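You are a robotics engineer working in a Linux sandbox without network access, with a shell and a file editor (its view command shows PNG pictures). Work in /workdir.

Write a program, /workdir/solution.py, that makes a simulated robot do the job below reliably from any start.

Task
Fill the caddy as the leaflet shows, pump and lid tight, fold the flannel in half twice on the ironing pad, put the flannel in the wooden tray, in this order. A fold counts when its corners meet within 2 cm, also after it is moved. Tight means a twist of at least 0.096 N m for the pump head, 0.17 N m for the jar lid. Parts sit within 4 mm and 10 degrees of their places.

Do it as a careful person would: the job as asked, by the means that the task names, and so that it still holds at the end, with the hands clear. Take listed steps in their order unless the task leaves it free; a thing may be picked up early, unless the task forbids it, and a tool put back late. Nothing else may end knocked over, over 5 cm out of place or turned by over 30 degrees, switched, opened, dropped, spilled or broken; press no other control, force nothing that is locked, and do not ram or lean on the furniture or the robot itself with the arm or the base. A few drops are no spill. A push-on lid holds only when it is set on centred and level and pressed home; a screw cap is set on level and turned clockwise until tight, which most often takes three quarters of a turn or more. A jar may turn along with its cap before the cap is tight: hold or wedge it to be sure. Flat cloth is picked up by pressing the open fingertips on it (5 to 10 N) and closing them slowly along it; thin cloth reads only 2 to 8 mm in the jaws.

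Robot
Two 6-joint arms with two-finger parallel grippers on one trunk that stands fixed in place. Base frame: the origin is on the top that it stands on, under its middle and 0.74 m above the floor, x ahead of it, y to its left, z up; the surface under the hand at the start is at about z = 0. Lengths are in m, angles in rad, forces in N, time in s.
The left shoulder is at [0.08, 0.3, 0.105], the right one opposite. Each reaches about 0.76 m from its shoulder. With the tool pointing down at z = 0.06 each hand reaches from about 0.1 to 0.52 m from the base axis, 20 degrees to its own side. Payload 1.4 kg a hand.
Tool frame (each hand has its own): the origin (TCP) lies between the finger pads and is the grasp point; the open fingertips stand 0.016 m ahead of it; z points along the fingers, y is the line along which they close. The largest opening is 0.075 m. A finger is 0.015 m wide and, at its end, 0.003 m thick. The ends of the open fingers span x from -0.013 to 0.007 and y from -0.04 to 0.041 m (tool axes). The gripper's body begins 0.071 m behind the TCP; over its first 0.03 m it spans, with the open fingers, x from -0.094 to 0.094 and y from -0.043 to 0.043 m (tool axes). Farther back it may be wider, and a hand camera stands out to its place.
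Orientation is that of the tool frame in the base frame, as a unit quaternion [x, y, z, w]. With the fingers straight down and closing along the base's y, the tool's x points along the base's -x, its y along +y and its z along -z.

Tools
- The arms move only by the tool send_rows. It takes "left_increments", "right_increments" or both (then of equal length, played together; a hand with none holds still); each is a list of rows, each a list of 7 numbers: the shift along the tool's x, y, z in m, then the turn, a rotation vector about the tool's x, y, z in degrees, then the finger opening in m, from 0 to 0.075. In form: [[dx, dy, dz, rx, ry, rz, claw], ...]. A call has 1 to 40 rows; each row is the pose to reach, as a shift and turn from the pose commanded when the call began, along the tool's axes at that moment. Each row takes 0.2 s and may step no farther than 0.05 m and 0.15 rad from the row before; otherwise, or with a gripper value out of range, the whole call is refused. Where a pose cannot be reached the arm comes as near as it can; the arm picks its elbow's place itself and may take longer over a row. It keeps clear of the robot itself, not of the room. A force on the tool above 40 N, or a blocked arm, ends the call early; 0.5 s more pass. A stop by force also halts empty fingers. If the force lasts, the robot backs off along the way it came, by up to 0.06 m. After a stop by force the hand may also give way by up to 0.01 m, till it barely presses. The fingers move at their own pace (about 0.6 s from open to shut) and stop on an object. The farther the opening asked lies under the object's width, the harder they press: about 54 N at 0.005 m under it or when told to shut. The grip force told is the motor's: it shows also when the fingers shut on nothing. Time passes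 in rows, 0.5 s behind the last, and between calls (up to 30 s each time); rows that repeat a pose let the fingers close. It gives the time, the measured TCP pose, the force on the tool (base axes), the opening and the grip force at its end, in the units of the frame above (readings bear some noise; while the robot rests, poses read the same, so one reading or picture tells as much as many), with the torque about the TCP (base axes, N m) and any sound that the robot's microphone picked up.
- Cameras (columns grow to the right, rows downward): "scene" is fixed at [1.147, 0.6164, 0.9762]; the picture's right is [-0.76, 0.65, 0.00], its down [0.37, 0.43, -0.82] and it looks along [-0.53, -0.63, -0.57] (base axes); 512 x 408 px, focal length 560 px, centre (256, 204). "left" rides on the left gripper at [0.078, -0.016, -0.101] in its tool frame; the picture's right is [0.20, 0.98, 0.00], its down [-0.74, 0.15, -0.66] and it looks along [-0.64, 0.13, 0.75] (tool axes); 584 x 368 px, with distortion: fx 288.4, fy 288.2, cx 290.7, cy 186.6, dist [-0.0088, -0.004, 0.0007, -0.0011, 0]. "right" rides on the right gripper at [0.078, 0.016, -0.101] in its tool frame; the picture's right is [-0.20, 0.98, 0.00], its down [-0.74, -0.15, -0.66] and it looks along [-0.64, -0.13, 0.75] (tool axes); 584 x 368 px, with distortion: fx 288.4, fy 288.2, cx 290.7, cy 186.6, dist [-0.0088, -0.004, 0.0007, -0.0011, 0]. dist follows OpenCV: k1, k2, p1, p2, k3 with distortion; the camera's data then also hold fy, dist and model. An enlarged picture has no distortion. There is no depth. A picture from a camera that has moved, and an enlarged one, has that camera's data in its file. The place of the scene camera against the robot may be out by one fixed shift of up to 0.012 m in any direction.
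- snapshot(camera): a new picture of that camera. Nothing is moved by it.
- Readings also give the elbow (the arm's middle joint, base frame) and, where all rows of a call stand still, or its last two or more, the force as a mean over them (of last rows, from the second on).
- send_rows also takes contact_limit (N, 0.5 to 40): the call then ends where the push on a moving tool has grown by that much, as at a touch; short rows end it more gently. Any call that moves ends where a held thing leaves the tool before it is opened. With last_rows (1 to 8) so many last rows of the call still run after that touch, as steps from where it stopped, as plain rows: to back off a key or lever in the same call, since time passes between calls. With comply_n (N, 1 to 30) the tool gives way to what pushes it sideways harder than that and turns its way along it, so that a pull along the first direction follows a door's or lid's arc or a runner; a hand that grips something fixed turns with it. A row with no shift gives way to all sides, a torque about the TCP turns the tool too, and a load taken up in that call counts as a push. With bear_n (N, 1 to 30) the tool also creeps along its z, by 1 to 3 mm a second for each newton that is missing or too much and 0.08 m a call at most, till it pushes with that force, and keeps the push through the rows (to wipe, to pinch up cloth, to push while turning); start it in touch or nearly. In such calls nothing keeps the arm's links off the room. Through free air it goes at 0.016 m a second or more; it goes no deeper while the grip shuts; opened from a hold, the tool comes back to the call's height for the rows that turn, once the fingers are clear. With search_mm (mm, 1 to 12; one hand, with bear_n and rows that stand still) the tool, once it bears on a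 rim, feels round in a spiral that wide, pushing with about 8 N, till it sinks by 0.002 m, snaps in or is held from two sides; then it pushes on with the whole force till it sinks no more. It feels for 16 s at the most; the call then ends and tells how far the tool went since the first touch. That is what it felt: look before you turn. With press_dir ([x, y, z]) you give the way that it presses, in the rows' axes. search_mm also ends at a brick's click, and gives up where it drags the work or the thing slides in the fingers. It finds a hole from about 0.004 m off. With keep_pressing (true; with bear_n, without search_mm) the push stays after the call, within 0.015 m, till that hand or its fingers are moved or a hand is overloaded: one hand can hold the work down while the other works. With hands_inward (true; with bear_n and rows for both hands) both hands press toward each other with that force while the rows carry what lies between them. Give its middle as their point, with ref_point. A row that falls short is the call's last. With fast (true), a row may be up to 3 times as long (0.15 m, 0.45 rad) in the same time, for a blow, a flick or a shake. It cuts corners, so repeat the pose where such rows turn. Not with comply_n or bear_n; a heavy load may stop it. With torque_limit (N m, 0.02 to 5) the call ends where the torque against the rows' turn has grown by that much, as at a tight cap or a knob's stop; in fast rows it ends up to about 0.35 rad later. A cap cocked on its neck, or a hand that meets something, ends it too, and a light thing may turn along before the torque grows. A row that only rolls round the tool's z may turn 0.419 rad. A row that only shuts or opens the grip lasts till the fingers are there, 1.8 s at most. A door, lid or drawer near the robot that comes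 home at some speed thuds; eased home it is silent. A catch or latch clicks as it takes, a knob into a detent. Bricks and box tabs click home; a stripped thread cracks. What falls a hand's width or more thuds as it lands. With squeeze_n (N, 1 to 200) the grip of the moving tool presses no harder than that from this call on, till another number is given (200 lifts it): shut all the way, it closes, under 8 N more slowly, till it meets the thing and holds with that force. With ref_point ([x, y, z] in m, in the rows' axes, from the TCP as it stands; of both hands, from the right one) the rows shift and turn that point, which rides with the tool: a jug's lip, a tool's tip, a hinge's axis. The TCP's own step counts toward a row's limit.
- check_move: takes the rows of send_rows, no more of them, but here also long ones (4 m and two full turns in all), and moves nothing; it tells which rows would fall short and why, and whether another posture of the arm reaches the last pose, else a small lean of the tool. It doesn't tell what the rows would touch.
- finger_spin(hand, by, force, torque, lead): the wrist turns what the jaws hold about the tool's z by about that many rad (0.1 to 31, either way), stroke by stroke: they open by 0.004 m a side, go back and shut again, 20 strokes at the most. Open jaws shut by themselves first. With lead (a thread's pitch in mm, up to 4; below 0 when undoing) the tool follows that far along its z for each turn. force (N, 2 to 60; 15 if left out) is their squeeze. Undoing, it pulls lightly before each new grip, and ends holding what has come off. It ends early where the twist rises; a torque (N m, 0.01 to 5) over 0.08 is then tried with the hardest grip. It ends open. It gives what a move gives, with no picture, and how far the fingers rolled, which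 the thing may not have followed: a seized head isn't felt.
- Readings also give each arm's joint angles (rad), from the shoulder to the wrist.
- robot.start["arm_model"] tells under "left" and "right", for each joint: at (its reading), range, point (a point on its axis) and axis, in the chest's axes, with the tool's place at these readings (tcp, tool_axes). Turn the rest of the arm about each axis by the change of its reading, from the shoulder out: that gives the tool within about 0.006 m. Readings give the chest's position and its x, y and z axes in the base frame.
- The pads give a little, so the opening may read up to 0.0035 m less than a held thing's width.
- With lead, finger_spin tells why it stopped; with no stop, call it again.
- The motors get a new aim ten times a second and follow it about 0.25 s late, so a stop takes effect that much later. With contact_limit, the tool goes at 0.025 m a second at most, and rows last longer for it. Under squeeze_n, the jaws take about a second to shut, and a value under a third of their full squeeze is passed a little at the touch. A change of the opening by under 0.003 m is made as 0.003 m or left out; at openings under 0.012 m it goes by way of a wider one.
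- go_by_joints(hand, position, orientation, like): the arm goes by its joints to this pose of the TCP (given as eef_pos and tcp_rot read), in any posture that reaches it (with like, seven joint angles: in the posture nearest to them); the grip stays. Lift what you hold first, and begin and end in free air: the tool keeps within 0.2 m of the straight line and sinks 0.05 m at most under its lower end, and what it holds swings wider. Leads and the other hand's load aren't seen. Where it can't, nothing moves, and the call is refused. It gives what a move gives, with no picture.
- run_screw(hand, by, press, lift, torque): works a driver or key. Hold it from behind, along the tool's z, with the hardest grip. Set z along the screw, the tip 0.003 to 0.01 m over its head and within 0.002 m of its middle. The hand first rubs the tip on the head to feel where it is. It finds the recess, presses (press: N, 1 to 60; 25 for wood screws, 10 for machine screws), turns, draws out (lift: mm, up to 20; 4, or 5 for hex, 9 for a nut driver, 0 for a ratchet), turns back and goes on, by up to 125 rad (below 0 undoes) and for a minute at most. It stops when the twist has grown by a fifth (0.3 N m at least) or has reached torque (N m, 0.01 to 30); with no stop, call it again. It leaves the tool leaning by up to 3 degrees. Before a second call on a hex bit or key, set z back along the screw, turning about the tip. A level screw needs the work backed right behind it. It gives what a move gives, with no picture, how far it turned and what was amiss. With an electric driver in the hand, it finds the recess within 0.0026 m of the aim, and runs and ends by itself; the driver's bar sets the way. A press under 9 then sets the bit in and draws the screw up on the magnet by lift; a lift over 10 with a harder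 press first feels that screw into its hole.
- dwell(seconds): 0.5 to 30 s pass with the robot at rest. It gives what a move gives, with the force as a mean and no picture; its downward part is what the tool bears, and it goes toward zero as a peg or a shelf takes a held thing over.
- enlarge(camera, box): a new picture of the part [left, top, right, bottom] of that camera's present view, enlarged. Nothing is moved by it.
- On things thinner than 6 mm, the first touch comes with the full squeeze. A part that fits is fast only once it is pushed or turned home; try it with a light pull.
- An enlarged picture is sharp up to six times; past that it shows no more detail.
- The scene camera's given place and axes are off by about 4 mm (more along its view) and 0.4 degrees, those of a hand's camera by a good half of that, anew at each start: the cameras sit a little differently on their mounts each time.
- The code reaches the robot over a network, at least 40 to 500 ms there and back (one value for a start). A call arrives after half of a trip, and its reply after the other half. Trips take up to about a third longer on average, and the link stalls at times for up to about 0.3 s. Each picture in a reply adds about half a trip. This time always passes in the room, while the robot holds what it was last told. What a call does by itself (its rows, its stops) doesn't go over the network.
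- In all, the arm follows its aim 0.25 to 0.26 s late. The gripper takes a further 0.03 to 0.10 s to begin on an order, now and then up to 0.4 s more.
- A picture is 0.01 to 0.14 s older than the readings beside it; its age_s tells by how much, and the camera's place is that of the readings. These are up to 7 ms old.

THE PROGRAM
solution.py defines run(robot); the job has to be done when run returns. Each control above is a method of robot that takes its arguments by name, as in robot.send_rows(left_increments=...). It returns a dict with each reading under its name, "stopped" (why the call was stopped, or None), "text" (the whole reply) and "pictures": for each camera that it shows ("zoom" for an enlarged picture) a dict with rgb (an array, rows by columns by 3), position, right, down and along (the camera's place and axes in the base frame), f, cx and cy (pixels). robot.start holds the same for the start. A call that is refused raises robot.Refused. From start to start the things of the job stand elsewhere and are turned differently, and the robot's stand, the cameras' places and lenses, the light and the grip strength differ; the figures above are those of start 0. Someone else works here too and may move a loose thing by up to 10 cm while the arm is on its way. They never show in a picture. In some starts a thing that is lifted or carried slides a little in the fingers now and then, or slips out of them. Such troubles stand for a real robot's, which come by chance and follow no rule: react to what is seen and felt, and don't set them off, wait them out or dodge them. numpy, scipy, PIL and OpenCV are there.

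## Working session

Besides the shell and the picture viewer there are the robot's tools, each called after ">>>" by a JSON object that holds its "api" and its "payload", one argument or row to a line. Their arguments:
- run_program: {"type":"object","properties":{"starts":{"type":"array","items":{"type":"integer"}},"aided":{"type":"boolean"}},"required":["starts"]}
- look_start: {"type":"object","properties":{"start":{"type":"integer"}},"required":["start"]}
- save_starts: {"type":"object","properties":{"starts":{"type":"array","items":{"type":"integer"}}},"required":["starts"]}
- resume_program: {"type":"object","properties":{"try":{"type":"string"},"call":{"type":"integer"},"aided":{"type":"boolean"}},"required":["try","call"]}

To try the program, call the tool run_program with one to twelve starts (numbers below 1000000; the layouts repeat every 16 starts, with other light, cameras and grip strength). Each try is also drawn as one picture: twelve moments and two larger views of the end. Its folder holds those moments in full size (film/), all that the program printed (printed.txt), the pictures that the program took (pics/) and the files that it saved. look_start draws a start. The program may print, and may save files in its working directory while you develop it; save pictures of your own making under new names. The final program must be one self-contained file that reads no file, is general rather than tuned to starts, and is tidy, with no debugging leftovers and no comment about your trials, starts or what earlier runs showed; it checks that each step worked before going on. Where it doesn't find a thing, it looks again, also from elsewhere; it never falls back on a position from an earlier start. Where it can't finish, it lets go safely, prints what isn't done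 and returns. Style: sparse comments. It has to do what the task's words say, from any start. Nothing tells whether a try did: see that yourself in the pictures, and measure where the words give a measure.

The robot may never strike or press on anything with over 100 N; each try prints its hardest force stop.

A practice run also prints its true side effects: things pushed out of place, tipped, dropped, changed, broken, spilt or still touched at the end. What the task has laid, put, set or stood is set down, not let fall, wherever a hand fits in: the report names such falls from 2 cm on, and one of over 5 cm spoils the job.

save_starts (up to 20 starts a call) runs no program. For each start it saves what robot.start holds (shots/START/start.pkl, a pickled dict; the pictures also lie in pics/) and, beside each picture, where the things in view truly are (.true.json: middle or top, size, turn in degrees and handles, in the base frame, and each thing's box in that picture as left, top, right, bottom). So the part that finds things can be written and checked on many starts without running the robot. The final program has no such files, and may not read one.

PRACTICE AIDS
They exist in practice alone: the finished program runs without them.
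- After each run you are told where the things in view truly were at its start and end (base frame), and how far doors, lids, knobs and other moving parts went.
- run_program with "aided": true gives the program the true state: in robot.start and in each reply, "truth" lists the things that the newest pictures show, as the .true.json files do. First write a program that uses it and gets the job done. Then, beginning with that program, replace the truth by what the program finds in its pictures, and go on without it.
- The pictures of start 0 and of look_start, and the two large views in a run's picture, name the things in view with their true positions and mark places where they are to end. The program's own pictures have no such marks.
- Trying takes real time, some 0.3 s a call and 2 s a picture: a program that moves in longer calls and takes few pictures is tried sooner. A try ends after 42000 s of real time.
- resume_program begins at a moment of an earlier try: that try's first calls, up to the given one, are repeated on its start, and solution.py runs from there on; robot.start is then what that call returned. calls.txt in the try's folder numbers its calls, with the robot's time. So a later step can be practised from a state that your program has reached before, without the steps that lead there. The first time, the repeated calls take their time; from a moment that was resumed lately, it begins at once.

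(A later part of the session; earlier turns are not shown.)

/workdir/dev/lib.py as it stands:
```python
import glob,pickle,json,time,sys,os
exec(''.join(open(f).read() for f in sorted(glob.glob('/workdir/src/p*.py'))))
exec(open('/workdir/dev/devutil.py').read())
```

```bash
cd /workdir && cat src/p5_arm.py
```

```text
# ---------------------------------------------------------------- the arms

FINGER_SKIN = np.vstack([skin(piece, step) for piece, step in zip(FINGER, (4, 8, 16))])
FINGER_SLACK = np.interp(FINGER_SKIN[:, 2], (-0.06, 0), (3 * MM, 0))
LINK_SKINS = [(joint, skin(piece, 28)) for joint, piece in LINKS[2:]]
TIP = np.array([-1, 0, 11]) * MM
OPEN = 0.075
MARGIN = 10 * MM


class Arm:
    """Kinematics with the learnt errors of the readings, and moves given as true tool poses."""

    AXES = (Z, Y, Y, Y, X, Z)

    def __init__(self, robot, name, world):
        self.robot, self.name, self.world, self.lens = robot, name, world, name + ' lens'
        self.claw, self.gripping, self.held, self.q = OPEN, False, None, None
        self.measure(robot.start['arm_model'][name], np.array(robot.start['chest position']))
        side = 1 if name == 'right' else -1
        self.body = [np.array(piece) * MM for piece in hand_pieces(side)]
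        self.body_skin = np.vstack([skin(piece, 14) for piece in hand_pieces(side)])
        world.arms[name] = self
        world.set(name + ' base', turn(Y, -1.2 * DEG), spread((8, 6, 5), (0.4, 0.3, 0.4)))
        world.set(name + ' offsets', np.zeros(6), np.diag((np.array([0.8, 0.8, 1.8, 2.5, 2.5, 2.8]) * DEG) ** 2))
        world.set(name + ' sag', np.array([0, 0.07, 0, 0.5, 0.08, 0]) * DEG,
                  np.diag((np.array([0.01, 0.03, 0.1, 0.2, 0.15, 0.01]) * DEG) ** 2))
        world.set(name + ' play', np.eye(4), spread(0.6, 0.12))
        self.take(robot.start)
        self.command = self.reading
        self.mount = inv(self.reading) @ lens_pose(robot.start['pictures'][name])
        world.set(self.lens, self.mount, spread((2, 2, 3), 0.2), name)

    def measure(self, model, chest):
        used = [0, 1, 3, 4, 5, 6]
        point, axis = np.array(model['point'])[used] + chest, np.array(model['axis'])[used]
        tool = frame(Rotation.from_matrix(np.array(model['tool_axes']).T), np.array(model['tcp']) + chest)
        self.foot = np.r_[point[0, :2], point[1, 2]]
        self.lengths = (norm(point[1] - self.foot), norm(point[2] - point[1]), norm(point[3] - point[2]),
                        norm(np.cross(point[4] - point[3], axis[4])))
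        self.wrist = carry(inv(tool), point[4:5] + axis[4] * ((point[3] - point[4]) @ axis[4]))[0] * [1, 0, 1]
        q = self.solve(tool)
        sign = np.sign([F[:3, :3] @ a @ b for F, a, b in zip(self.frames(q), self.AXES, axis)])
        reach = np.array(model['range'])[used] - np.array(model['at'])[used, None]
        self.limits = np.sort(q[:, None] + sign[:, None] * reach)
        self.limits[2, 0] = 0.12

    def frames(self, q):
        out, upper, fore, link = self.lengths
        steps = self.foot, out * X, upper * Z, fore * Z, link * Z, 0 * Z
        T, frames = np.eye(4), []
        for step, axis, angle in zip(steps, self.AXES, np.moveaxis(q, -1, 0)):
            T = T @ shift(step) @ turn(axis, angle)
            frames.append(T)
        return frames + [T @ shift(-self.wrist)]

    def solve(self, T):
        out, upper, fore, link = self.lengths
        W = place_of(T @ shift(self.wrist)) - self.foot
        bearing = np.arctan2(W[..., 1], W[..., 0])
        R = turn(Z, -bearing) @ T
        lean = np.arctan2(R[..., 0, 2], R[..., 2, 2]) % (2 * np.pi)
        r = np.hypot(W[..., 0], W[..., 1]) - out - link * np.sin(lean)
        h = W[..., 2] - link * np.cos(lean)
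        elbow = np.arccos(np.clip((r * r + h * h - upper ** 2 - fore ** 2) / (2 * upper * fore), -1, 1))
        shoulder = np.arctan2(r, h) - np.arctan2(fore * np.sin(elbow), upper + fore * np.cos(elbow))
        return np.stack([bearing, shoulder, elbow, lean - shoulder - elbow, -np.arcsin(np.clip(R[..., 1, 2], -1, 1)),
                         np.arctan2(R[..., 1, 0], R[..., 1, 1])], -1)

    @staticmethod
    def load(q):
        """Rough torque of the arm's weight at each joint."""
        a, b, c = np.moveaxis(np.cumsum(q[..., 1:4], -1), -1, 0)
        wrist = np.sin(c) * (1.1 + 0.55 * np.cos(q[..., 4]))
        elbow = wrist + 5.1 * np.sin(b)
        return np.stack([0 * a, elbow + 8.3 * np.sin(a), elbow, wrist, -0.55 * np.cos(c) * np.sin(q[..., 4]), 0 * a], -1)

    def bend(self, q):
        return self.world.value[self.name + ' offsets'] + self.world.value[self.name + ' sag'] * self.load(q)

    def true_frames(self, q):
        return [self.world.value[self.name + ' base'] @ F for F in self.frames(q + self.bend(q))]

    def locate(self):
        value, slot = self.world.value, self.world.slot
        frames = self.true_frames(self.q)
        T = frames[-1] @ value[self.name + ' play']
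        screws = np.array([adjoint(F)[:, 3:] @ axis for F, axis in zip(frames, self.AXES)]).T
        J = np.zeros((6, len(self.world.cov)))
        for part, block in (('base', adjoint(value[self.name + ' base'])), ('offsets', screws),
                            ('sag', screws * self.load(self.q)), ('play', adjoint(T))):
            J[:, slot[self.name + ' ' + part]] = block
        return T, J

    @property
    def pose(self):
        return self.locate()[0]

    def joints(self, T):
        """The joint readings that put the tool truly at T, and how far they keep from their limits."""
        value = self.world.value
        true = self.solve(inv(value[self.name + ' base']) @ T @ inv(value[self.name + ' play']))
        q = true - self.bend(true - self.bend(true))
        room = np.minimum(q - self.limits[:, 0], self.limits[:, 1] - q).min(-1)
        return q, np.minimum(room, true[..., 2] - self.limits[2, 0])

    @staticmethod
    def fingers(T, width):
        return [T @ np.diag([1, side, 1, 1]) @ shift(width / 2 * Y) for side in (1, -1)]

    def pieces(self, own=False):
        T = self.pose
        pieces = [carry(F, np.array(piece) * MM) for F in self.fingers(T, self.width) for piece in FINGER]
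        if own:
            return pieces + [carry(T, self.body[0])]
        frames = self.true_frames(self.q)
        return pieces + [carry(T, piece) for piece in self.body] + [carry(frames[j], piece * MM) for j, piece in LINKS]

    def take(self, reply):
        self.reply = reply
        self.width = reply[self.name + '_gripper_width']
        self.read(frame(Rotation.from_quat(reply[self.name + '_tcp_rot']), reply[self.name + '_eef_pos']))

    def read(self, reading):
        self.reading, q = reading, self.solve(reading)
        if self.q is not None:
            moved = np.minimum(abs(q - self.q).max() / 0.3, 1)
            self.world.loosen(self.name + ' play', moved * spread(0.5, 0.1))
        self.q = q

    def clearance(self, T, width, allow=None, load=None):
        """For each tool pose, the gap between the arm and all things; below zero where it can't reach."""
        poses = T.reshape(-1, 4, 4)
        q, room = self.joints(poses)
        gap, able = np.minimum(room, 0) - FAR, np.flatnonzero(room > 0.02)
        hand = [carry(F, FINGER_SKIN) for F in self.fingers(np.eye(4), width)] + [self.body_skin]
        slack = [FINGER_SLACK, FINGER_SLACK, np.full(len(self.body_skin), 4 * MM)]
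        if load is not None:
            hand, slack = hand + [load], slack + [np.zeros(len(load))]
        slack = np.concatenate(slack + [np.full(len(points), 8 * MM) for _, points in LINK_SKINS])
        for first in range(0, len(able), 300):
            some = able[first:first + 300]
            frames = self.true_frames(q[some])
            P = [carry(poses[some], np.vstack(hand))] + [carry(frames[j], points) for j, points in LINK_SKINS]
            gap[some] = (self.world.distance(np.concatenate(P, 1), allow or {}) - slack).min(1)
        return gap.reshape(T.shape[:-2])

    def sweep(self, a, b, shares):
        return self.true_frames(a + np.outer(shares, b - a))[-1] @ self.world.value[self.name + ' play']

    def route(self, goal):
        """A clear way to the goal: the shortest through a random road map, checked edge by edge."""
        load = carry(self.world.value[self.held], SHAPES[self.held].skin) if self.held else None
        width = self.width if self.gripping else max(self.width, self.claw)
        ends = np.array([self.pose, goal])
        marks = np.array([[0, 0, 0.016], [0.09, 0, -0.11], [-0.09, 0, -0.08]])
        least = np.clip(self.clearance(ends, width, load=load), -FAR, MARGIN) - MM

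        def lacks(T):
            away = norm(carry(T, marks)[:, None] - carry(ends, marks), axis=-1).max(-1)
            need = np.minimum((least + 0.15 * away).min(1), MARGIN)
            free = self.clearance(T, width, load=load)
            return (np.where(free > -FAR, free, np.where(away.min(1) < 0.02, FAR, -1)) < need)

        def steps(a, b):
            T = carry(self.sweep(a, b, np.linspace(0, 1, 9)), marks)
            return int(norm(np.diff(T, axis=0), axis=-1).max(1).sum() / (12 * MM)) + 2

        nodes, verdicts = np.array([self.q, self.joints(goal)[0]]), {}
        for count in (0, 60, 200, 500):
            share = RANDOM.uniform(-0.3, 1.3, (count, 1)).clip(0, 1)
            q = RANDOM.uniform(0.2, 1, (count, 1)) * RANDOM.normal(0, (0.2, 0.15, 0.2, 0.25, 0.15, 0.5), (count, 6))
            q[:, 1] -= RANDOM.uniform(0.1, 0.5, count)
            if not count:
                share, q = np.repeat([[0], [0.5], [1]], 4, 0), np.outer(np.tile([0.1, 0.2, 0.3, 0.42], 3), -np.eye(6)[1])
            q = np.clip(q + nodes[0] + share * (nodes[1] - nodes[0]), self.limits[:, 0] + 0.1, self.limits[:, 1] - 0.1)
            T = self.true_frames(q)[-1]
            level = tilt_of(T @ self.world.value[self.held]) < 30 * DEG if self.held else True
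            nodes = np.vstack([nodes, q[level & ~lacks(T)]])
            cost = norm((nodes[:, None] - nodes) * [2, 2, 1.5, 1, 1, 0.7], axis=-1)
            cost = (cost + 0.15 * cost ** 2 + 0.25) * (1 - np.eye(len(nodes)))
            for (a, b), clear in verdicts.items():
                cost[a, b] = cost[b, a] = cost[a, b] * clear
            for _ in range(60):
                length, before = dijkstra(cost, indices=1, return_predecessors=True)
                if np.isinf(length[0]):
                    break
                way = [0]
                while way[-1] != 1:
                    way.append(before[way[-1]])
                for a, b in zip(way, way[1:]):
                    if (a, b) not in verdicts:
                        shares = np.linspace(0, 1, steps(nodes[a], nodes[b]) + 1)[1:-1]
                        verdicts[a, b] = not lacks(self.sweep(nodes[a], nodes[b], shares)).any()
                    if not verdicts[a, b]:
                        cost[a, b] = cost[b, a] = 0
                        break
                else:
                    return np.vstack([paced(self.sweep(nodes[a], nodes[b], np.linspace(0, 1, 300)))
                                      for a, b in zip(way, way[1:])])
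        raise Trouble('the %s hand finds no clear way' % self.name)

    def rows(self, path, trust=0.3):
        """Rows count from the last command; trust is how much of the present lag behind it is made up for."""
        self.command = self.command @ small(trust * between(self.command, self.reading))
        steps = between(self.command, self.frames(self.joints(np.array(path))[0])[-1])
        return np.c_[steps[:, :3], steps[:, 3:] / DEG, np.full(len(steps), self.claw)].tolist()

    def moved(self, rows, reply):
        self.take(reply)
        self.command = self.command @ small(np.array(rows[-1][:6]) * ([1] * 3 + [DEG] * 3))
        lag = between(self.command, self.reading)
        if reply['stopped'] or norm(lag[:3]) > 7 * MM or norm(lag[3:]) > 2 * DEG:
            self.command = self.reading

    def send(self, rows, **options):
        self.moved(rows, self.robot.send_rows(**{self.name + '_increments': rows}, **options))
        if 'bear_n' in options:
            self.command = self.reading
        return not self.reply['stopped']

    def follow(self, path, trust=0.3, **options):
        """Sends the poses as rows; tells whether all of them ran."""
        return all(self.send(self.rows(path[i:i + 40], trust * (i == 0)), **options) for i in range(0, len(path), 40))

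    def go(self, goal):
        if not self.follow(self.route(goal)):
            raise Trouble('the %s hand was stopped on its way: %s' % (self.name, self.reply['stopped']))

    def glide(self, goal, step=0.03, **options):
        return self.follow(paced(straight(self.pose, goal), step), **options)

    def settle(self, goal, point=TIP, within=0.5 * MM, tries=6):
        """Creeps up on a pose against the joints' friction, till a point of the tool is there."""
        for _ in range(tries):
            miss = (carry(goal, point[None]) - carry(self.pose, point[None]))[0]
            if norm(miss * [1, 1, 0.5]) < within and norm(between(self.pose, goal)[3:]) < DEG:
                return
            self.glide(goal, trust=0.8)

    def jaws(self, claw, squeeze=None):
        self.claw, self.gripping = float(min(claw, OPEN)), squeeze is not None
        self.send([[0] * 6 + [self.claw]] * 2, **({'squeeze_n': squeeze} if squeeze else {}))


def straight(A, B):
    return A @ small(np.outer(np.linspace(0, 1, 200), between(A, B)))


def paced(poses, step=0.035, angle=0.115):
    """Rows out of a dense run of poses, easing in and out."""
    moves = between(poses[:-1], poses[1:])
    gone = np.r_[0, np.cumsum(np.maximum(norm(moves[:, :3], axis=1) / step, norm(moves[:, 3:], axis=1) / angle))]
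    n = int(gone[-1]) + 1 + (gone[-1] > 0.3) + (gone[-1] > 1)
    pace = np.minimum(np.minimum(np.arange(1, n + 1), np.arange(n, 0, -1)) / 2, 1)
    index = np.searchsorted(gone, gone[-1] * np.cumsum(pace)[:-1] / pace.sum())
    return poses[np.r_[index, -1]]
```

```bash
cd /workdir && cat src/p6_eyes.py
```

```text
# ---------------------------------------------------------------- looking

Part = namedtuple('Part', 'base seat depth grip widths squeeze')
PARTS = {  # in the leaflet's order; mm: its seat on the base, how deep it sinks in, fingertips over its foot, widths
    'bottle': Part('caddy', (0, WELLS[0], 6), 12, 40, [50], 40),
    'pump': Part('bottle', (0, 0, 87), 58, 4, [30.6], 35),
    'jar': Part('caddy', (0, WELLS[1], 6), 12, 16, [50], 40),
    'lid': Part('jar', (0, 0, 32), 10, 3.5, [52], 40),
    'holder': Part('caddy', (0, WELLS[2], 6), 12, 15.5, [50], 35),
    'dish': Part('caddy', (0, 101.7, 6), 7, 8.5, [55], 35),
    'rest': Part('dish', (0, 0, 10.5), 5.5, 7.5, [45], 25),
    'tealight': Part('holder', (0, 0, 26), 7, 8, [38], 12),
    'soap': Part('rest', (0, 0, 16), 0, 4, [42, 65], 15),
    'shade': Part('holder', (0, 0, 27), 14, 26, [51], 20)}
LOOSE = ['bottle', 'lid', 'dish', 'rest', 'holder', 'tealight', 'jar', 'soap', 'block', 'shade']
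NOZZLE = np.flatnonzero(np.isclose(abs(SHAPES['pump'].radii), 3.2 * MM))
SURE = 0.55


def seat_of(name):
    """The part's place in its base's frame."""
    return shift(np.array(PARTS[name].seat) * MM) @ turn(Z, 90 * DEG * (name == 'dish'))


class Eyes:
    """Takes pictures and keeps the map up to date with them."""

    def __init__(self, robot, world):
        self.robot, self.world, self.leaflet_seen = robot, world, False
        self.whole = View(robot.start['pictures']['scene'], 'scene')
        world.set('scene', self.whole.T, spread(8, 0.4))

    def zoom(self, points):
        self.whole.T = self.world['scene']
        uv = self.whole.project(np.array(points))
        half = max((np.ptp(uv, axis=0) / self.whole.size).max(), 1 / 6) * self.whole.size / 2
        half = np.minimum(half, self.whole.size / 2)
        middle = np.clip((uv.min(0) + uv.max(0)) / 2, half, self.whole.size - half)
        reply = self.robot.enlarge(camera='scene', box=np.r_[middle - half, middle + half].tolist())
        return View(reply['pictures']['zoom'], 'scene')

    def around(self, T, reach, height=0.06):
        return self.zoom(place_of(T) + [[x, y, z] for x in (-reach, reach) for y in (-reach, reach) for z in (0, height)])

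    def scene(self):
        return View(self.robot.snapshot(camera='scene')['pictures']['scene'], 'scene')

    def bench(self):
        """The caddy and the parts in front of it."""
        middle = place_of(self.world['caddy']) * [1, 1, 0]
        points = [place_of(self.world[name]) for name in LOOSE if name in self.world.things]
        if len(points) < len(LOOSE):
            points += [middle + (0.29, y, 0) for y in (-0.15, 0.15)]
        points += [middle + (0, y, 0) for y in (-0.1, 0.1)]
        return self.zoom([p + corner for p in points for corner in ((0.05, 0.05, 0), (0.05, -0.05, 0), (-0.05, 0.05, 0.06),
                                                                    (-0.05, -0.05, 0.06))])

    def hand(self, arm):
        picture = self.robot.snapshot(camera=arm.name)['pictures'][arm.name]
        arm.read(lens_pose(picture) @ inv(arm.mount))
        return View(picture, arm.lens)

    @staticmethod
    def agreement(views, names):
        """The share of the visible edge points of these things that lie on edges, and how much of them is visible."""
        matches = [view.match[name] for view in views for name in names if name in view.match]
        count = sum(map(len, matches))
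        return sum(m.sum() for m in matches) / max(count, 1), count / sum(len(SHAPES[name].points) for name in names)

    def fit(self, views):
        """Fits the map to the views; where a hand's camera isn't where it was expected, finds it first."""
        world, state = self.world, self.world.state()
        world.fit(views)
        for arm in world.arms.values():
            for view in views:
                fixed = [name for name in world.things if name not in (arm.held, 'leaflet')]
                if view.camera == arm.lens and self.agreement([view], fixed)[0] < 0.55:
                    first, merit = world.state(), self.agreement([view], fixed)[0]
                    world.restore(state)
                    world.loosen(arm.name + ' play', spread(2, 0.7))
                    world.fit(views, world.align(view))
                    if self.agreement([view], fixed)[0] < merit + 0.05:
                        world.restore(state)
                        world.fit(views)

    def look(self, views):
        """Updates the map; returns the things that are no longer where they were."""
        world = self.world
        for name in world.things:
            world.loosen(name, spread(0.7, 1) if world.parent[name] in world.arms else spread((0.1, 0.1, 0), (0, 0, 0.05)))
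        state = world.state()
        self.fit(views)
        moved = {}
        for name in world.things:
            share, seen = self.agreement(views, [name])
            if name != 'leaflet' and seen > 0.12 and share < 0.42:
                here = world.search(name, views, world[name][None], np.zeros(6))[1]
                T, merit = self.relocate(name, views)
                if merit > max(here + 0.12 * len(views), 0.4 * len(views)):
                    moved[name] = T
        if moved:
            world.restore(state)
            for name, T in moved.items():
                parent = world.parent[name]
                world.put(name, T, spread(2, 3) if parent else spread((3, 3, 0.03), (0.02, 0.02, 4)), parent)
            self.fit(views)
        return [name for name in moved if world.parent[name] is None]

    def relocate(self, name, views):
        world = self.world
        if world.parent[name] is None:
            return world.search_table(name, views, world[name], 0.12)
        scatter = np.r_[[3 * MM] * 3, [7 * DEG] * 2, 7 * DEG * (SHAPES[name].period > 0)]
        return world.search(name, views, world[name] @ small(RANDOM.normal(size=(900, 6)) * scatter), scatter / 2)

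    def find(self, name, views, about, reach, swing=np.pi, sure=SURE):
        T, merit = self.world.search_table(name, views, about, reach, swing)
        if merit > sure:
            self.world.set(name, T, ON_TABLE)
        return merit > sure

    def find_caddy(self):
        world, whole = self.world, self.whole
        T, merit = world.search_table('caddy', [whole], shift([0.25, -0.3, 0]), 0.65)
        close = self.around(T, 0.16, 0.02)
        guesses = T @ turn(Z, np.pi * (np.arange(200) % 2)) @ small(RANDOM.normal(size=(200, 6)) * [3, 3, 0, 0, 0, 10] * MM)
        T, merit = world.search('caddy', [close], guesses, (4 * MM, 4 * MM, 0, 0, 0, 0.02))
        if merit > 0.4:
            world.set('caddy', T, ON_TABLE)
            world.fit([whole, close])
        return merit > 0.4

    def find_furniture(self, view):
        world = self.world
        for name in ('pad', 'tray'):
            if name not in world.things:
                self.find(name, [view], shift([0.25, -0.1, 0]), 0.5)
        if not self.leaflet_seen:
            behind = world['caddy'] @ shift(-0.17 * X)
            self.leaflet_seen = self.find('leaflet', [view], behind @ shift(-0.03 * X), 0.16, 0.4)
            if not self.leaflet_seen:
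                world.set('leaflet', behind, ON_TABLE)

    def find_parts(self, views):
        world = self.world
        for name in LOOSE:
            if name not in world.things:
                self.find(name, views, shift(0.1 * X) @ world['caddy'], 0.35, sure=SURE * len(views) ** 0.5)
        if 'block' in world.things and 'pump' not in world.things:
            world.set('pump', shift(54 * MM * Z) @ turn(Z, -yaw_of(world['block'])), spread(0.7, (0.3, 0.3, 6)), 'block')

    def find_nozzle(self, views):
        world = self.world
        T, merit = world.search('pump', views, world['pump'] @ turn(Z, np.arange(0, 2 * np.pi, 0.02)), (0, 0, 0, 0, 0, 0.1), NOZZLE)
        parent = world.parent['pump']
        world.put('pump', T, spread(0.7, (0.5, 0.5, 5)), parent)
        return merit
```

```bash
cd /workdir && cat src/p7_job.py; cat dev/shim.py dev/devutil.py
```

```text
# ---------------------------------------------------------------- the caddy

PITCHES = np.arange(0, 61, 7.5) * DEG
APPROACH = 45 * MM
GOOD_GAP = 8 * MM
CAPS = {'pump': 0.096, 'lid': 0.17}
Grip = namedtuple('Grip', 'merit tool way pitch side width')


def grip_on(height, yaw, pitch):
    """The tool, in a part's frame, with the fingertips at a height over its foot."""
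    return shift(np.multiply.outer(height + 5 * np.cos(pitch) + 6 * np.sin(pitch), MM * Z)) @ aimed(yaw, pitch) @ shift(-TIP)


class Caddy:
    """Takes the parts to their places with one hand."""

    def __init__(self, world, eyes, arm):
        self.world, self.eyes, self.arm = world, eyes, arm

    def look(self, focus=None):
        close = self.eyes.bench() if focus is None else self.eyes.around(focus, 0.06)
        return self.eyes.look([self.eyes.hand(self.arm), close])

    def vantages(self):
        middle = place_of(self.world['caddy']) * [1, 1, 0]
        for x, y, z, yaw in ((0.08, 0.33, 0.18, -55), (0.06, 0.1, 0.19, -30), (0.15, 0.18, 0.19, -70), (0.05, 0, 0.18, -15)):
            poses = shift(middle + (x, y, z)) @ aimed(yaw * DEG, PITCHES)
            able = self.arm.clearance(poses, OPEN) > MARGIN
            if able.any():
                yield poses[able.argmax()]

    def survey(self):
        world, eyes, arm = self.world, self.eyes, self.arm
        if not eyes.find_caddy():
            raise Trouble('the caddy is not in sight')
        views = [eyes.bench(), View(arm.reply['pictures'][arm.name], arm.lens)]
        world.fit(views, world.align(views[1]))
        eyes.find_parts(views[:1])
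        eyes.find_furniture(eyes.whole)
        world.fit(views + [eyes.whole])
        for pose in self.vantages():
            arm.go(pose)
            views = [eyes.bench(), eyes.hand(arm)]
            eyes.look(views)
            whole = eyes.scene()
            eyes.find_furniture(whole)
            eyes.find_parts(views[:1])
            eyes.find_parts(views)
            eyes.look(views + [whole])
            if all(name in world.things for name in LOOSE):
                eyes.find_nozzle([eyes.around(world['pump'], 0.02, 0.05), views[1]])
                return
        raise Trouble('not found: ' + ', '.join(name for name in LOOSE if name not in world.things))

    def best_grip(self, name, poses, pitch, side, spare, lift):
        """Over a part's poses and the turns that make no difference, the grip that has most room."""
        part, period = PARTS[name], SHAPES[name].period % (2 * np.pi)
        yaws = np.arange(0, 2 * np.pi - 0.01, period or 7.5 * DEG) + (1 - side) * np.pi / 2
        tools = (poses.reshape(-1, 1, 4, 4) @ grip_on(part.grip, yaws, pitch)).reshape(-1, 4, 4)
        if name == 'pump' and self.world.parent[name] == 'block':
            tools = tools[nozzle_is_free(inv(poses) @ tools)]
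        return self.best_of(name, tools, pitch, side, min(part.widths[side] * MM + 2 * spare, OPEN), lift)

    def best_of(self, name, tools, pitch, side, width, lift):
        allow = {name: 1, PARTS[name].base: 4 * MM}
        room = self.arm.joints(raised(tools[:, None], np.array([0, lift])))[1].min(1)
        able = np.flatnonzero(room > 0.05)
        if not len(able):
            return Grip(-1, None, None, pitch, side, width)
        near = self.arm.clearance(raised(tools[able], 4 * MM), width, allow)
        order = np.argsort(-np.minimum(near, GOOD_GAP) - 0.1 * near - 6 * MM * np.minimum(room[able], 0.4))[:6]
        near, tools, room = near[order], tools[able[order]], room[able[order]]
        ways = unit(Z - np.array([0, 0.7, 9])[:, None] * tools[:, None, :3, 2])
        steps = shift(ways[:, :, None] * APPROACH * np.array([[0.4], [0.7], [1]]))
        gaps = np.minimum(self.arm.clearance(steps @ tools[:, None, None], width, allow).min(-1), near[:, None])
        merit = np.minimum(gaps, GOOD_GAP) + 0.1 * gaps + (6 * np.minimum(room, 0.4)[:, None] - 3 * pitch - [0, 0.2, 0.4]) * MM
        i, j = np.unravel_index(merit.argmax(), merit.shape)
        return Grip(merit[i, j], tools[i], ways[i, j], pitch, side, width)

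    def taking(self, name, poses, pitch, side):
        return self.best_grip(name, poses, pitch, side, 6 * MM, (55 if name == 'pump' else 15) * MM)

    def leaving(self, name, poses, pitch, side):
        return self.best_grip(name, poses, pitch, side, 3.5 * MM, (PARTS[name].depth + 10) * MM)

    def seat(self, name):
        T = self.world[PARTS[name].base] @ seat_of(name)
        return upright(T)

    def plan(self, name):
        """The grip to take a part with, and the spot to set it down on first if no grip gets it home."""
        kinds = [(pitch, side) for side in range(len(PARTS[name].widths)) for pitch in PITCHES]
        takes = [self.taking(name, upright(self.world[name]), *kind) for kind in kinds]
        leaves = [self.leaving(name, self.seat(name), *kind) for kind in kinds]
        take, leave = max(zip(takes, leaves), key=lambda pair: sum(np.sort([grip.merit for grip in pair]) * (1, 0.2)))
        direct = min(take.merit, leave.merit)
        if direct < 4 * MM:
            for skew in (0, 10 * DEG, 18 * DEG):
                if skew and SHAPES[name].period == np.pi:
                    turned = upright(self.world[name]) @ turn(Z, np.array([-skew, skew]))
                    takes += [self.best_grip(name, turned, *kind, 9 * MM, 15 * MM) for kind in kinds]
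                first = max(takes, key=lambda grip: grip.merit)
                if first.merit > 6 * MM:
                    break
            merit, spot = self.spot(name, first, [grip for grip in leaves if grip.merit > max(direct + MM, 0)])
            if min(merit, first.merit) > max(direct + MM, 0):
                return first, spot
        if direct < 0:
            raise Trouble('there is no room to handle the ' + name)
        return take, None

    def spot(self, name, first, seconds):
        """A free spot among the parts where one grip can be changed for another."""
        spots = shift(RANDOM.uniform((0.08, -0.17, 0), (0.26, 0.17, 0), (2500, 3))) @ upright(self.world['caddy'])
        spots = spots @ turn(Z, RANDOM.uniform(0, np.pi, len(spots)))
        footprint = SHAPES[name].skin[::4] * [1, 1, 0] + 15 * MM * Z
        spots = spots[self.world.distance(carry(spots, footprint), {name: 1}).min(1) > 9 * MM]
        best = -1, None
        for second in seconds:
            yaws = np.pi * np.arange(2) + (1 - second.side) * np.pi / 2
            tools = raised(spots[:, None] @ grip_on(PARTS[name].grip, yaws, second.pitch), APPROACH)
            for T in spots[self.arm.joints(tools)[1].max(1) > 0.05][:30]:
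                merit = second.merit + 3 * MM
                for grip in (second, first):
                    merit = min(merit, self.taking(name, T, grip.pitch, grip.side).merit) if merit > best[0] else merit
                best = (merit, T) if merit > best[0] else best
        return best

    def grasp(self, name, grip):
        """Closes the fingers on the part, unless it turns out to stand elsewhere."""
        world, arm, part = self.world, self.arm, PARTS[name]
        tool = inv(upright(world[name])) @ grip.tool
        arm.claw = grip.width
        arm.go(shift(APPROACH * grip.way) @ grip.tool)
        if self.look():
            return False
        arm.glide(shift(14 * MM * grip.way) @ upright(world[name]) @ tool)
        if self.look(world[name]):
            arm.glide(shift(APPROACH * grip.way) @ arm.pose)
            return False
        goal = upright(world[name]) @ tool
        arm.glide(raised(goal, -1.5 * MM), 5 * MM)
        arm.settle(goal, within=MM, tries=3)
        arm.jaws(0, part.squeeze)
        if not part.widths[grip.side] * MM - 5 * MM < arm.width < grip.width - 7 * MM:
            arm.jaws(grip.width)
            arm.glide(shift(APPROACH * grip.way) @ arm.pose)
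            self.look()
            return False
        held = inv(arm.pose) @ world[name]
        skew = wrap(np.arctan2(held[1, 1], held[1, 0]), np.pi / 2) * (SHAPES[name].period == np.pi)
        held = held @ turn(Z, 0.7 * skew)
        held[1, 3] -= carry(held, part.grip * MM * Z[None])[0, 1]
        world.set(name, held, spread(1, (1, 1, 1 + abs(skew) / DEG / 2)), arm.name)
        arm.held = name
        return True

    def pick(self, name, grip):
        if not self.grasp(name, grip):
            return False
        if not self.arm.glide(raised(self.arm.pose, (58 if name == 'pump' else 20) * MM), 15 * MM):
            raise Trouble('the %s did not come up' % name)
        return True

    def bring(self, name, target, grip, depth):
        """Carries the part over its target and lowers it until it rests; returns how high that is over the target."""
        world, arm = self.world, self.arm
        spin = yaw_of(inv(target()) @ grip.tool @ world.value[name])
        spin -= wrap(spin, np.pi) * (SHAPES[name].period == np.pi)

        def goal(height):
            return raised(target() @ turn(Z, spin), height) @ inv(world.value[name])

        def foot():
            return carry(world.value[name], SHAPES[name].points[:, 2].min() * Z[None])[0]

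        arm.go(goal(depth + 16 * MM))
        if self.look():
            arm.go(goal(depth + 16 * MM))
            self.look()
        for _ in range(3):
            arm.glide(goal(depth + 4 * MM), 6 * MM)
            for _ in range(3):
                self.look(target())
                miss = norm(carry(goal(0), foot()[None])[0, :2] - carry(arm.pose, foot()[None])[0, :2])
                arm.settle(goal(depth + 3 * MM), foot())
                if miss < 1.2 * MM:
                    break
            arm.glide(goal(-1.5 * MM), 3 * MM, contact_limit=9)
            height = (inv(target()) @ world[name])[2, 3]
            if height < max(depth - 3 * MM, 3 * MM):
                break
        return height

    def release(self, name, grip, base):
        world, arm = self.world, self.arm
        arm.jaws(grip.width)
        T, arm.held = upright(world[name]), None
        T[2, 3] = max(self.seat(name)[2, 3], T[2, 3] * (name in CAPS)) if base else 0
        world.put(name, T, spread((1.5, 1.5, 1.5), (2, 2, 2)) if base else spread((2, 2, 0.03), (0.02, 0.02, 3)), base)
        arm.glide(shift(APPROACH * grip.way) @ arm.pose, 15 * MM)
        self.look(T)

    def sweep(self, name, pitches, gripped=False):
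        """The grip on a seated cap from which the hand can turn it farthest, and how far."""
        T, yaws = shift(place_of(self.seat(name))), np.arange(-180, 180, 5) * DEG
        width, best = (70 if name == 'pump' else 62) * MM, (0, None)
        for pitch in pitches:
            tools = T @ grip_on(PARTS[name].grip, yaws, pitch)
            gap = self.arm.clearance(tools, width, {name: 1, PARTS[name].base: 4 * MM})
            clear = (gap > 5 * MM) & (self.arm.joints(raised(tools, 4 * MM))[1] > 0.06)
            free = nozzle_is_free(inv(self.world[name]) @ tools) if name == 'pump' and not gripped else clear
            lift = (PARTS[name].depth + 10) * MM if gripped else 0
            for i in sorted(np.flatnonzero(clear & free), key=lambda i: -np.argmin(clear[i::-1])):
                angle = 5 * DEG * (np.argmin(clear[i::-1]) - 1)
                grip = self.best_of(name, tools[i:i + 1], pitch, 0, width, lift) if angle > best[0] else None
                if grip and grip.merit > 4 * MM:
                    best = angle, grip
        return best

    def install(self, name):
        part = PARTS[name]
        for _ in range(8):
            take, spot = self.plan(name)
            if not self.pick(name, take):
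                continue
            target = (lambda: self.seat(name)) if spot is None else (lambda: spot)
            leave = self.leaving(name, target(), take.pitch, take.side)
            self.bring(name, target, leave, part.depth * MM * (spot is None))
            self.release(name, leave, part.base if spot is None else None)
            if spot is None:
                return
        raise Trouble('the %s is not in its place' % name)


def nozzle_is_free(tools):
    """Whether fingers that hold the pump's collar, at these poses in its frame, keep off its nozzle."""
    P = carry(inv(tools), np.linspace(12, 28, 5)[:, None] * MM * X + 35.5 * MM * Z) / MM
    P[..., 1] = abs(P[..., 1]) - 15.3
    return np.min([convex(piece)(P) for piece in FINGER], axis=(0, 2)) > 6


def run(robot):
    world = Map()
    eyes = Eyes(robot, world)
    right, left = Arm(robot, 'right', world), Arm(robot, 'left', world)
    caddy = Caddy(world, eyes, right)
    caddy.survey()
    for name in PARTS:
        if name not in ('pump', 'lid'):
            caddy.install(name)

# ======== dev shim
import os, sys, time, pickle, traceback
LOG=open('log.txt','w');STATE=dict(calls=0,truth={},t=0,pic=0)
def log(*a):
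    print('[%d %.0f]'%(STATE['calls'],STATE['t']),*a,file=LOG,flush=True)
class Spy:
    def __init__(s,robot): s.r=robot;s.start=robot.start;s.Refused=robot.Refused;s.note(robot.start)
    def note(s,r):
        if r.get('truth'):
            for t in r['truth']: STATE['truth'][t['name']]=t
        STATE['t']=r.get('time',STATE['t'])
    def __getattr__(s,n):
        f=getattr(s.r,n)
        def g(**k):
            r=f(**k);STATE['calls']+=1;s.note(r)
            for c,p in (r.get('pictures') or {}).items(): p['file']=os.path.abspath('pics/%03d_%s.png'%(STATE['calls'],c));p['call']=STATE['calls']
            if n not in('snapshot','enlarge'):
                hs=[h for h in('left','right') if h+'_increments' in k] or [k.get('hand','right')]
                rows=k.get(hs[0]+'_increments',[])
                extra=[l for l in r['text'].split('\n') if not l.startswith(('left_','right_','time','chest','right joints allow','left joints allow'))]
                log('  ',n,len(rows),{a:(np.round(b,2).tolist() if isinstance(b,list) else b) for a,b in k.items() if 'incr' not in a},
                    *['%s p%s F%s M%s w%.1f g%.0f'%(h[0],(np.array(r[h+'_eef_pos'])*1000).round(1),np.array(r[h+'_wrist_force']),np.array(r[h+'_torque']),r[h+'_gripper_width']*1000,r[h+'_gripper_force']) for h in hs],r['stopped'] or '',' | '.join(extra)[:400])
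            return r
        return g
def errors(w):
    out=[]
    for t in STATE['truth'].values():
        n=NAMES.get(t['name'],'pump' if t['name']=='pump head' else None)
        if n in w.things and n not in('leaflet','pad','tray'):
            h={'pump':0}.get(n,t['size'][2]/2);c=carry(w[n],h*Z[None])[0];e=(c-t['centre'])*1000
            if n=='pump': e[2]=(w[n][2,3]+0.040-t['foot_top_z'][1])*1000;e[:2]=0
            if norm(e)>2.5: out.append('%s%s'%(n,e.round(0).astype(int)))
    return ' '.join(out)
_vinit=View.__init__
def vinit(s,p,c): _vinit(s,p,c);s.picture=p
View.__init__=vinit
def ckpt(eyes,tag=''):
    pickle.dump(dict(state_of(eyes),whole=eyes.whole.picture,S=STATE),open('ckpt%d.pkl'%STATE['calls'],'wb'));log('CKPT',STATE['calls'],tag)
def resume(robot,path):
    d=pickle.load(open(path,'rb'));STATE.update(d['S'])
    return rebuild(d,robot,d['whole'])
def tr(*names):
    return ' '.join('%s%s y%.0f t%.0f'%(n.split()[-1],(np.array(t['centre'])*1000).round().astype(int),t['yaw'],t['tilt']) for n,t in STATE['truth'].items() if any(k in n for k in names))
_look=Eyes.look
def look(self,views):
    pickle.dump(dict(state=state_of(self),truth=STATE['truth'],views=[(v.camera,{k:x for k,x in v.picture.items() if k!='rgb'}) for v in views]),open('look%03d.pkl'%(STATE['pic']+1),'wb'))
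    t0=time.process_time();m=_look(self,views);w=self.world
    held=[a.held for a in w.arms.values() if a.held]
    STATE['pic']+=1
    log('look#%d'%STATE['pic'],'cpu %.1f'%(time.process_time()-t0),'MOVED %s'%list(m) if m else '',' || '.join(' '.join('%s%.0f'%(n[:3],10*a.mean()) for n,a in v.match.items()) for v in views),'ERR',errors(w))
    cv2.imwrite('look%03d.jpg'%STATE['pic'],sheet([draw(w,v,1.3) for v in views[:2]],2),[cv2.IMWRITE_JPEG_QUALITY,85])
    return m
Eyes.look=look
def traced(cls,*names):
    for n in names:
        def mk(n,f):
            def g(self,*a,**k):
                t0=time.process_time();log('>',n,*[x for x in a if isinstance(x,(str,float,int))]);r=f(self,*a,**k)
                show=lambda x:('Grip(m%.1f pitch%.0f yaw%.0f side%d way%s)'%(x.merit*1000,x.pitch/DEG,np.degrees(np.arctan2(-x.tool[0,1],x.tool[1,1])),x.side,x.way.round(1)) if isinstance(x,Grip) else ' '.join(map(show,x)) if isinstance(x,tuple) else str(place_of(x)) if isinstance(x,np.ndarray) and x.shape==(4,4) else str(x))
                log('<',n,show(r),'cpu %.1f'%(time.process_time()-t0))
                if n in('survey','install','bring'): ckpt(self.eyes,n)
                return r
            return g
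        if hasattr(cls,n): setattr(cls,n,mk(n,getattr(cls,n)))
traced(Caddy,'survey','plan','grasp','sweep','bring','release','install')
traced(Eyes,'find_nozzle')
_run=run
def run(robot):
    try: globals().get('experiment',_run)(Spy(robot))
    except Exception:
        log(traceback.format_exc());print(traceback.format_exc()[-600:])
import pickle,time,glob
np.set_printoptions(precision=4,suppress=True,linewidth=200)
NAMES={'dispenser bottle':'bottle','hand cream jar':'jar','tealight holder':'holder','red tealight':'tealight','amber glass shade':'shade','soap dish':'dish','slatted soap rest':'rest','honey soap':'soap','jar lid':'lid','bamboo caddy':'caddy','pump block':'block','ironing pad':'pad','wooden tray':'tray','caddy leaflet':'leaflet'}
def truth_poses(things):
    P={}
    for t in things:
        n=NAMES.get(t['name'])
        if n:
            c=t.get('centre',t.get('top'));P[n]=shift([c[0],c[1],0])@turn(Z,np.radians(t['yaw']-(90 if n in('caddy','leaflet') else 0)))
        if n=='block': P['pump']=shift([c[0],c[1],0.054])@turn(Z,np.radians(t['yaw']-90))
    return P
def draw(w,view,sc=1.5,mask=True):
    im=cv2.resize(view.rgb[:,:,::-1],None,fx=sc,fy=sc,interpolation=cv2.INTER_CUBIC)
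    im=(255*(im/255.)**0.8).astype(np.uint8)
    if mask:
        cs=cv2.findContours(view.mask.astype(np.uint8),cv2.RETR_LIST,cv2.CHAIN_APPROX_NONE)[0]
        cv2.drawContours(im,[((c+0.5)*sc).astype(np.int32) for c in cs],-1,(255,255,0),1)
    if not hasattr(view,'seen'): view.seen=w.in_sight(view)
    for name,shape,index,T,J in w.models(view):
        uv=view.project(carry(T,shape.outline(place_of(inv(T)@view.T),index)))
        m=getattr(view,'match',{}).get(name);m=np.ones(len(uv)) if m is None or len(m)!=len(uv) else m
        for u,k in zip(uv,m): cv2.circle(im,tuple((((u+0.5)*sc-0.5)*8).round().astype(int)),7,(0,255,0) if k>0.5 else (255,0,255),-1,cv2.LINE_AA,3)
    return im
def sheet(ims,cols):
    h=max(i.shape[0] for i in ims);w=max(i.shape[1] for i in ims);rows=-(-len(ims)//cols)
    S=np.zeros((rows*h,cols*w,3),np.uint8)
    for k,i in enumerate(ims): S[k//cols*h:k//cols*h+i.shape[0],k%cols*w:k%cols*w+i.shape[1]]=i
    return S
class Fake:
    def __init__(s,start): s.start=start

def state_of(eyes):
    w=eyes.world
    return dict(world={k:v for k,v in vars(w).items() if k!='arms'},eyes={k:v for k,v in vars(eyes).items() if k not in('robot','world','whole')},
        arms={n:{k:({a:b for a,b in v.items() if a!='pictures'} if k=='reply' else v) for k,v in vars(a).items() if k not in('robot','world','body_skin')} for n,a in w.arms.items()})
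def rebuild(d,robot=None,whole=None):
    w=Map();vars(w).update(d['world'])
    e=Eyes.__new__(Eyes);vars(e).update(d['eyes'],robot=robot,world=w,whole=whole and View(whole,'scene'))
    for n,v in d['arms'].items():
        a=Arm.__new__(Arm);vars(a).update(v,robot=robot,world=w,body_skin=np.vstack([skin(p,14) for p in hand_pieces(1 if n=='right' else -1)]));w.arms[n]=a
    return w,e,w.arms['right'],w.arms['left']
def load_look(folder,k):
    d=pickle.load(open('%s/look%03d.pkl'%(folder,k),'rb'));w,e,R,L=rebuild(d['state'])
    vs=[]
    for c,p in d['views']:
        fs=sorted(glob.glob(folder+'/pics/%03d_%s.png'%(p.get('call',0),'zoom' if 'zoom' in p.get('file','') else c.split()[0])))
        p['rgb']=cv2.imread(fs[0])[:,:,::-1];vs.append(View(p,c))
    return w,e,R,L,vs,d['truth']
```

View /workdir/start0/pics/000_scene.png

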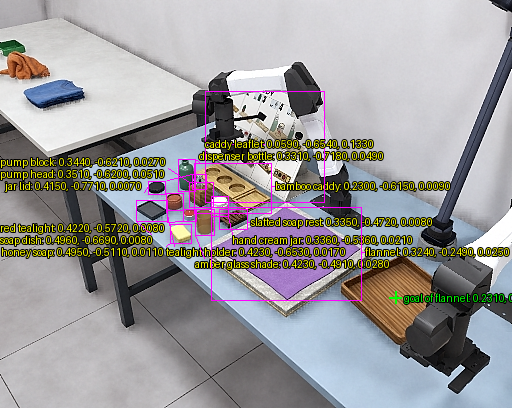

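```bash
cd /workdir && cat dev/x1.py dev/x2.py dev/t6.py dev/sub.py dev/sh.py; ls runs/008_start2 | head -30; cat shots/0/pics/*scene*.true.json | head -c 6000
```

```text
def turn_by(C,name,angle,**kw):
    arm,w=C.arm,C.world
    c=place_of(w[name]);n=max(1,int(np.ceil(abs(angle)/(6*DEG))))
    path=shift(c)@turn(Z,-angle*np.arange(1,n+1)/n)@shift(-c)@arm.pose
    if 'bear_n' in kw: kw['press_dir']=(-arm.command[2,:3]).tolist()
    y0=yaw_of(w[name]);ok=arm.follow(path,**kw)
    C.look(w[name]);log('TURNED %.0f of %.0f'%(wrap(y0-yaw_of(w[name]))/DEG,angle/DEG),'h %.1f'%((inv(C.seat(name))@w[name])[2,3]*1000),tr('bottle','pump head','jar','caddy'))
    return ok
def experiment(robot):
    world = Map();eyes = Eyes(robot, world)
    right, left = Arm(robot, 'right', world), Arm(robot, 'left', world)
    C = Caddy(world, eyes, right)
    C.survey()
    for base,name in (('bottle','pump'),('jar','lid')):
        C.install(base)
        while 1:
            take,_=C.plan(name)
            if C.pick(name,take): break
        angle,grip=C.sweep(name,[take.pitch],True)
        C.bring(name,lambda:C.seat(name),grip,PARTS[name].depth*MM)
        C.look(world[name]);log(tr('bottle','pump head','jar','caddy'))
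        turn_by(C,name,angle,bear_n=6,torque_limit=0.25)
        C.release(name,grip,base)
        log(tr('bottle','pump head','jar','caddy'));ckpt(eyes,'first stroke')
def experiment(robot):
    world,eyes,arm,left=resume(robot,'/workdir/runs/009_start3/ckpt70.pkl')
    C=Caddy(world,eyes,arm)
    arm.glide(raised(arm.pose,.02));C.look(C.seat('bottle'))
    rng=np.random.default_rng(0);out=[]
    base=arm.reading.copy();cmd=[arm.command.copy()]
    def play(offs,**kw):
        P=shift(np.array(offs)*MM)@base
        rows=between(cmd[0],P);rows=np.c_[rows[:,:3],rows[:,3:]/DEG,np.zeros(len(P))].tolist()
        r=robot.send_rows(right_increments=rows,**kw);arm.take(r);cmd[0]=P[-1]
        return between(P[-1],arm.reading),(place_of(arm.reading)-place_of(P[-1]))*1000
    a=np.arange(8)
    V={'one':[[0,0,0]],'slow':None,
       'updown':[[0,0,8],[0,0,5],[0,0,2.5],[0,0,0]],
       'slant':[[5,3,8],[2.5,1.5,5],[1,.6,2.5],[0,0,0]],
       'slantslow':[[5,3,8]]+[[5*t,3*t,8*t] for t in np.linspace(.85,0,7)],
       'spiral':np.c_[np.cos(a*2.4),np.sin(a*2.4),np.cos(a*np.pi)*1.3]*(7-a[:,None])*.5,
       'circle':np.c_[np.cos(a*np.pi/2),np.sin(a*np.pi/2),2+0*a]*(7-a[:,None])*.5}
    for k,v in V.items():
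        E=[];d0=np.zeros(3)
        for i in range(12):
            d=rng.normal(size=3)*[.8,.8,.3]
            E.append(np.r_[play(d+np.array(v) if v is not None else np.linspace(d0,d,7)[1:])[::-1][0]]);d0=d
        E=np.array(E);print(k,'mean',E.mean(0).round(2),'sd',E.std(0).round(2))
    arm.command=cmd[0]
    def goal(h,off=(0,0,0)): return shift(np.array(off)*MM)@raised(shift(place_of(C.seat('bottle')))@turn(Z,yaw_of(world['bottle'])),h)@inv(world.value['bottle'])
    for off in ((2,0,0),(0,-2.5,0),(-2,2,0)):
        arm.glide(goal(.016,off),6*MM);C.look(C.seat('bottle'));arm.glide(goal(.014,off),6*MM)
        t=STATE['t'];arm.send([[0]*7]*2,bear_n=8,search_mm=5,press_dir=(-arm.command[2,:3]).tolist())
        C.look(C.seat('bottle'));print(off,'t %.1f'%(STATE['t']-t),(inv(C.seat('bottle'))@world['bottle'])[:3,3]*1000,tr('bottle','bamboo'),[l for l in arm.reply['text'].split('\n') if not l.startswith(('left','right','time','chest'))])
        arm.glide(raised(arm.pose,.018),6*MM)
exec(open('/workdir/dev/lib.py').read())
def truemap(st):
    s=pickle.load(open(f'shots/{st}/start.pkl','rb'))
    w=Map();E=Eyes(Fake(s),w)
    R=Arm(Fake(s),'right',w);L=Arm(Fake(s),'left',w)
    P=truth_poses(json.load(open(f'shots/{st}/pics/000_scene.true.json'))['things'])
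    for n,T in P.items(): w.set(n,T,ON_TABLE)
    w.put('pump',P['pump'],ON_TABLE,'block')
    return w,E,R,L
show=lambda x:'m%.0f p%.0f y%.0f s%d'%(x.merit*1000,x.pitch/DEG,np.degrees(np.arctan2(-x.tool[0,1],x.tool[1,1])),x.side)
def tele(R,T):
    R.read(R.frames(R.joints(T)[0])[-1])
def route(R,T):
    t0=time.time()
    try: p=R.route(T)
    except Trouble:
        load=carry(R.world.value[R.held],SHAPES[R.held].skin) if R.held else None
        p=[];print('FAIL',R.clearance(np.array([R.pose,T]),R.width,load=load),R.q,R.joints(T))
    tele(R,T);return '%d(%.1fs)'%(len(p),time.time()-t0)
if __name__=='__main__':
  for st in map(int,sys.argv[1:]):
    w,E,R,L=truemap(st);C=Caddy(w,E,R);t0=time.time()
    print('start',st,place_of(w['caddy']),place_of(w['leaflet']) if 'leaflet' in w.things else None,[route(R,T) for T in C.vantages()])
    for n,p in PARTS.items():
        if n not in w.things: print(n,'missing');w.set(n,seat_of(n),ON_TABLE,p.base);continue
        while 1:
            a,spot=C.plan(n);R.claw=R.width=a.width;r1=route(R,shift(APPROACH*a.way)@a.tool)
            tele(R,a.tool);w.put(n,w[n],ON_TABLE,'right');R.held=n;tele(R,raised(a.tool,.058 if n=='pump' else .02))
            S=C.seat(n) if spot is None else spot
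            b=C.leaving(n,S,a.pitch,a.side);r2=route(R,raised(b.tool,(p.depth+16)*MM));tele(R,b.tool);w.put(n,w[n],ON_TABLE,p.base if spot is None else None);R.held=None
            tele(R,shift(APPROACH*b.way)@b.tool)
            print('  %-8s'%n,show(a),'->',show(b),'' if spot is None else place_of(spot),r1,r2)
            if spot is None: break
    print(time.time()-t0)
def sub(p,*pairs):
    s=open(p).read()
    for a,b in pairs:
        assert s.count(a)==1,(s.count(a),a);s=s.replace(a,b)
    open(p,'w').write(s)
def cut(p,a,b,new):
    s=open(p).read();i=s.index(a);j=s.index(b,i+1) if b else len(s)
    open(p,'w').write(s[:i]+new+s[j:])
import sys,glob,cv2,os
sys.path.insert(0,'dev')
from sheet import sheet
cols=int(sys.argv[1]); sc=float(sys.argv[2]); fs=sys.argv[3:]
ims=[]
for f in fs:
    im=cv2.imread(f); im=cv2.resize(im,None,fx=sc,fy=sc,interpolation=cv2.INTER_CUBIC if sc>1 else cv2.INTER_AREA)
    cv2.putText(im,os.path.basename(f)[:-4],(3,14),0,0.5,(0,0,255),1);ims.append(im)
cv2.imwrite('dev/v.png',sheet(ims,cols))
calls.txt
film
film.png
log.txt
look001.jpg
look002.jpg
look003.jpg
look004.jpg
look005.jpg
look006.jpg
look007.jpg
look008.jpg
look009.jpg
look010.jpg
look011.jpg
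look012.jpg
look013.jpg
look014.jpg
look015.jpg
look016.jpg
look017.jpg
look018.jpg
look019.jpg
look020.jpg
look021.jpg
look022.jpg
look023.jpg
look024.jpg
look025.jpg
look026.jpg
{"time_s": 0.0, "things": [{"name": "dispenser bottle", "centre": [0.331, -0.718, 0.049], "size": [0.05, 0.05, 0.098], "yaw": 115.0, "tilt": 0, "foot_top_z": [0.0, 0.098], "box": [178, 159, 195, 191]}, {"name": "hand cream jar", "centre": [0.336, -0.536, 0.021], "size": [0.05, 0.05, 0.042], "yaw": 95.0, "tilt": 0, "foot_top_z": [0.0, 0.042], "box": [211, 196, 228, 216]}, {"name": "tealight holder", "centre": [0.423, -0.653, 0.017], "size": [0.05, 0.05, 0.033], "yaw": 89.0, "tilt": 0, "foot_top_z": [0.0, 0.033], "box": [166, 193, 183, 210]}, {"name": "red tealight", "centre": [0.422, -0.572, 0.008], "size": [0.038, 0.038, 0.016], "yaw": 62.0, "tilt": 0, "foot_top_z": [0.0, 0.016], "box": [183, 209, 196, 221]}, {"name": "amber glass shade", "centre": [0.423, -0.491, 0.028], "size": [0.051, 0.051, 0.055], "yaw": 89.0, "tilt": 0, "foot_top_z": [0.0, 0.055], "box": [195, 209, 214, 235]}, {"name": "soap dish", "centre": [0.496, -0.669, 0.008], "size": [0.055, 0.079, 0.016], "yaw": -173.0, "tilt": 0, "foot_top_z": [0.0, 0.016], "box": [136, 200, 167, 221]}, {"name": "slatted soap rest", "centre": [0.335, -0.472, 0.008], "size": [0.045, 0.069, 0.016], "yaw": 90.0, "tilt": 0, "foot_top_z": [0.0, 0.016], "box": [219, 209, 247, 229]}, {"name": "honey soap", "centre": [0.495, -0.511, 0.011], "size": [0.042, 0.065, 0.021], "yaw": 171.0, "tilt": 0, "foot_top_z": [0.0, 0.021], "box": [170, 224, 191, 243]}, {"name": "pump head", "centre": [0.351, -0.62, 0.051], "size": [0.031, 0.044, 0.087], "yaw": 95.0, "tilt": 0, "foot_top_z": [0.007, 0.094], "box": [192, 174, 206, 189]}, {"name": "jar lid", "centre": [0.415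, -0.771, 0.007], "size": [0.052, 0.052, 0.014], "yaw": 91.0, "tilt": 0, "foot_top_z": [0.0, 0.014], "box": [148, 181, 165, 194]}, {"name": "flannel", "centre": [0.324, -0.249, 0.025], "corners": [[0.48, -0.384, 0.026], [0.459, -0.103, 0.027], [0.176, -0.119, 0.025], [0.197, -0.4, 0.025]], "top_z": 0.028, "own_corners": [[0.48, -0.384, 0.026], [0.459, -0.103, 0.027], [0.176, -0.119, 0.025], [0.197, -0.4, 0.025]], "lies_open": 1.0, "box": [211, 207, 361, 300]}, {"name": "ironing pad", "top": [0.325, -0.25, 0.022], "size": [0.326, 0.326], "yaw": 92.0}, {"name": "wooden tray", "top": [0.231, 0.061, 0.005], "size": [0.198, 0.198], "yaw": 82.0}, {"name": "bamboo caddy", "centre": [0.23, -0.615, 0.009], "size": [0.276, 0.096, 0.018], "yaw": 90.0, "tilt": 0, "foot_top_z": [0.0, 0.018], "box": [194, 163, 271, 213]}, {"name": "caddy leaflet", "centre": [0.059, -0.654, 0.133], "size": [0.42, 0.193, 0.265], "yaw": 90.0, "tilt": 0, "foot_top_z": [0.0, 0.265], "box": [205, 91, 324, 202]}, {"name": "pump block", "centre": [0.344, -0.621, 0.027], "size": [0.052, 0.052, 0.054], "yaw": 95.0, "tilt": 0, "foot_top_z": [0.0, 0.054], "box": [189, 182, 213, 207]}]}
```

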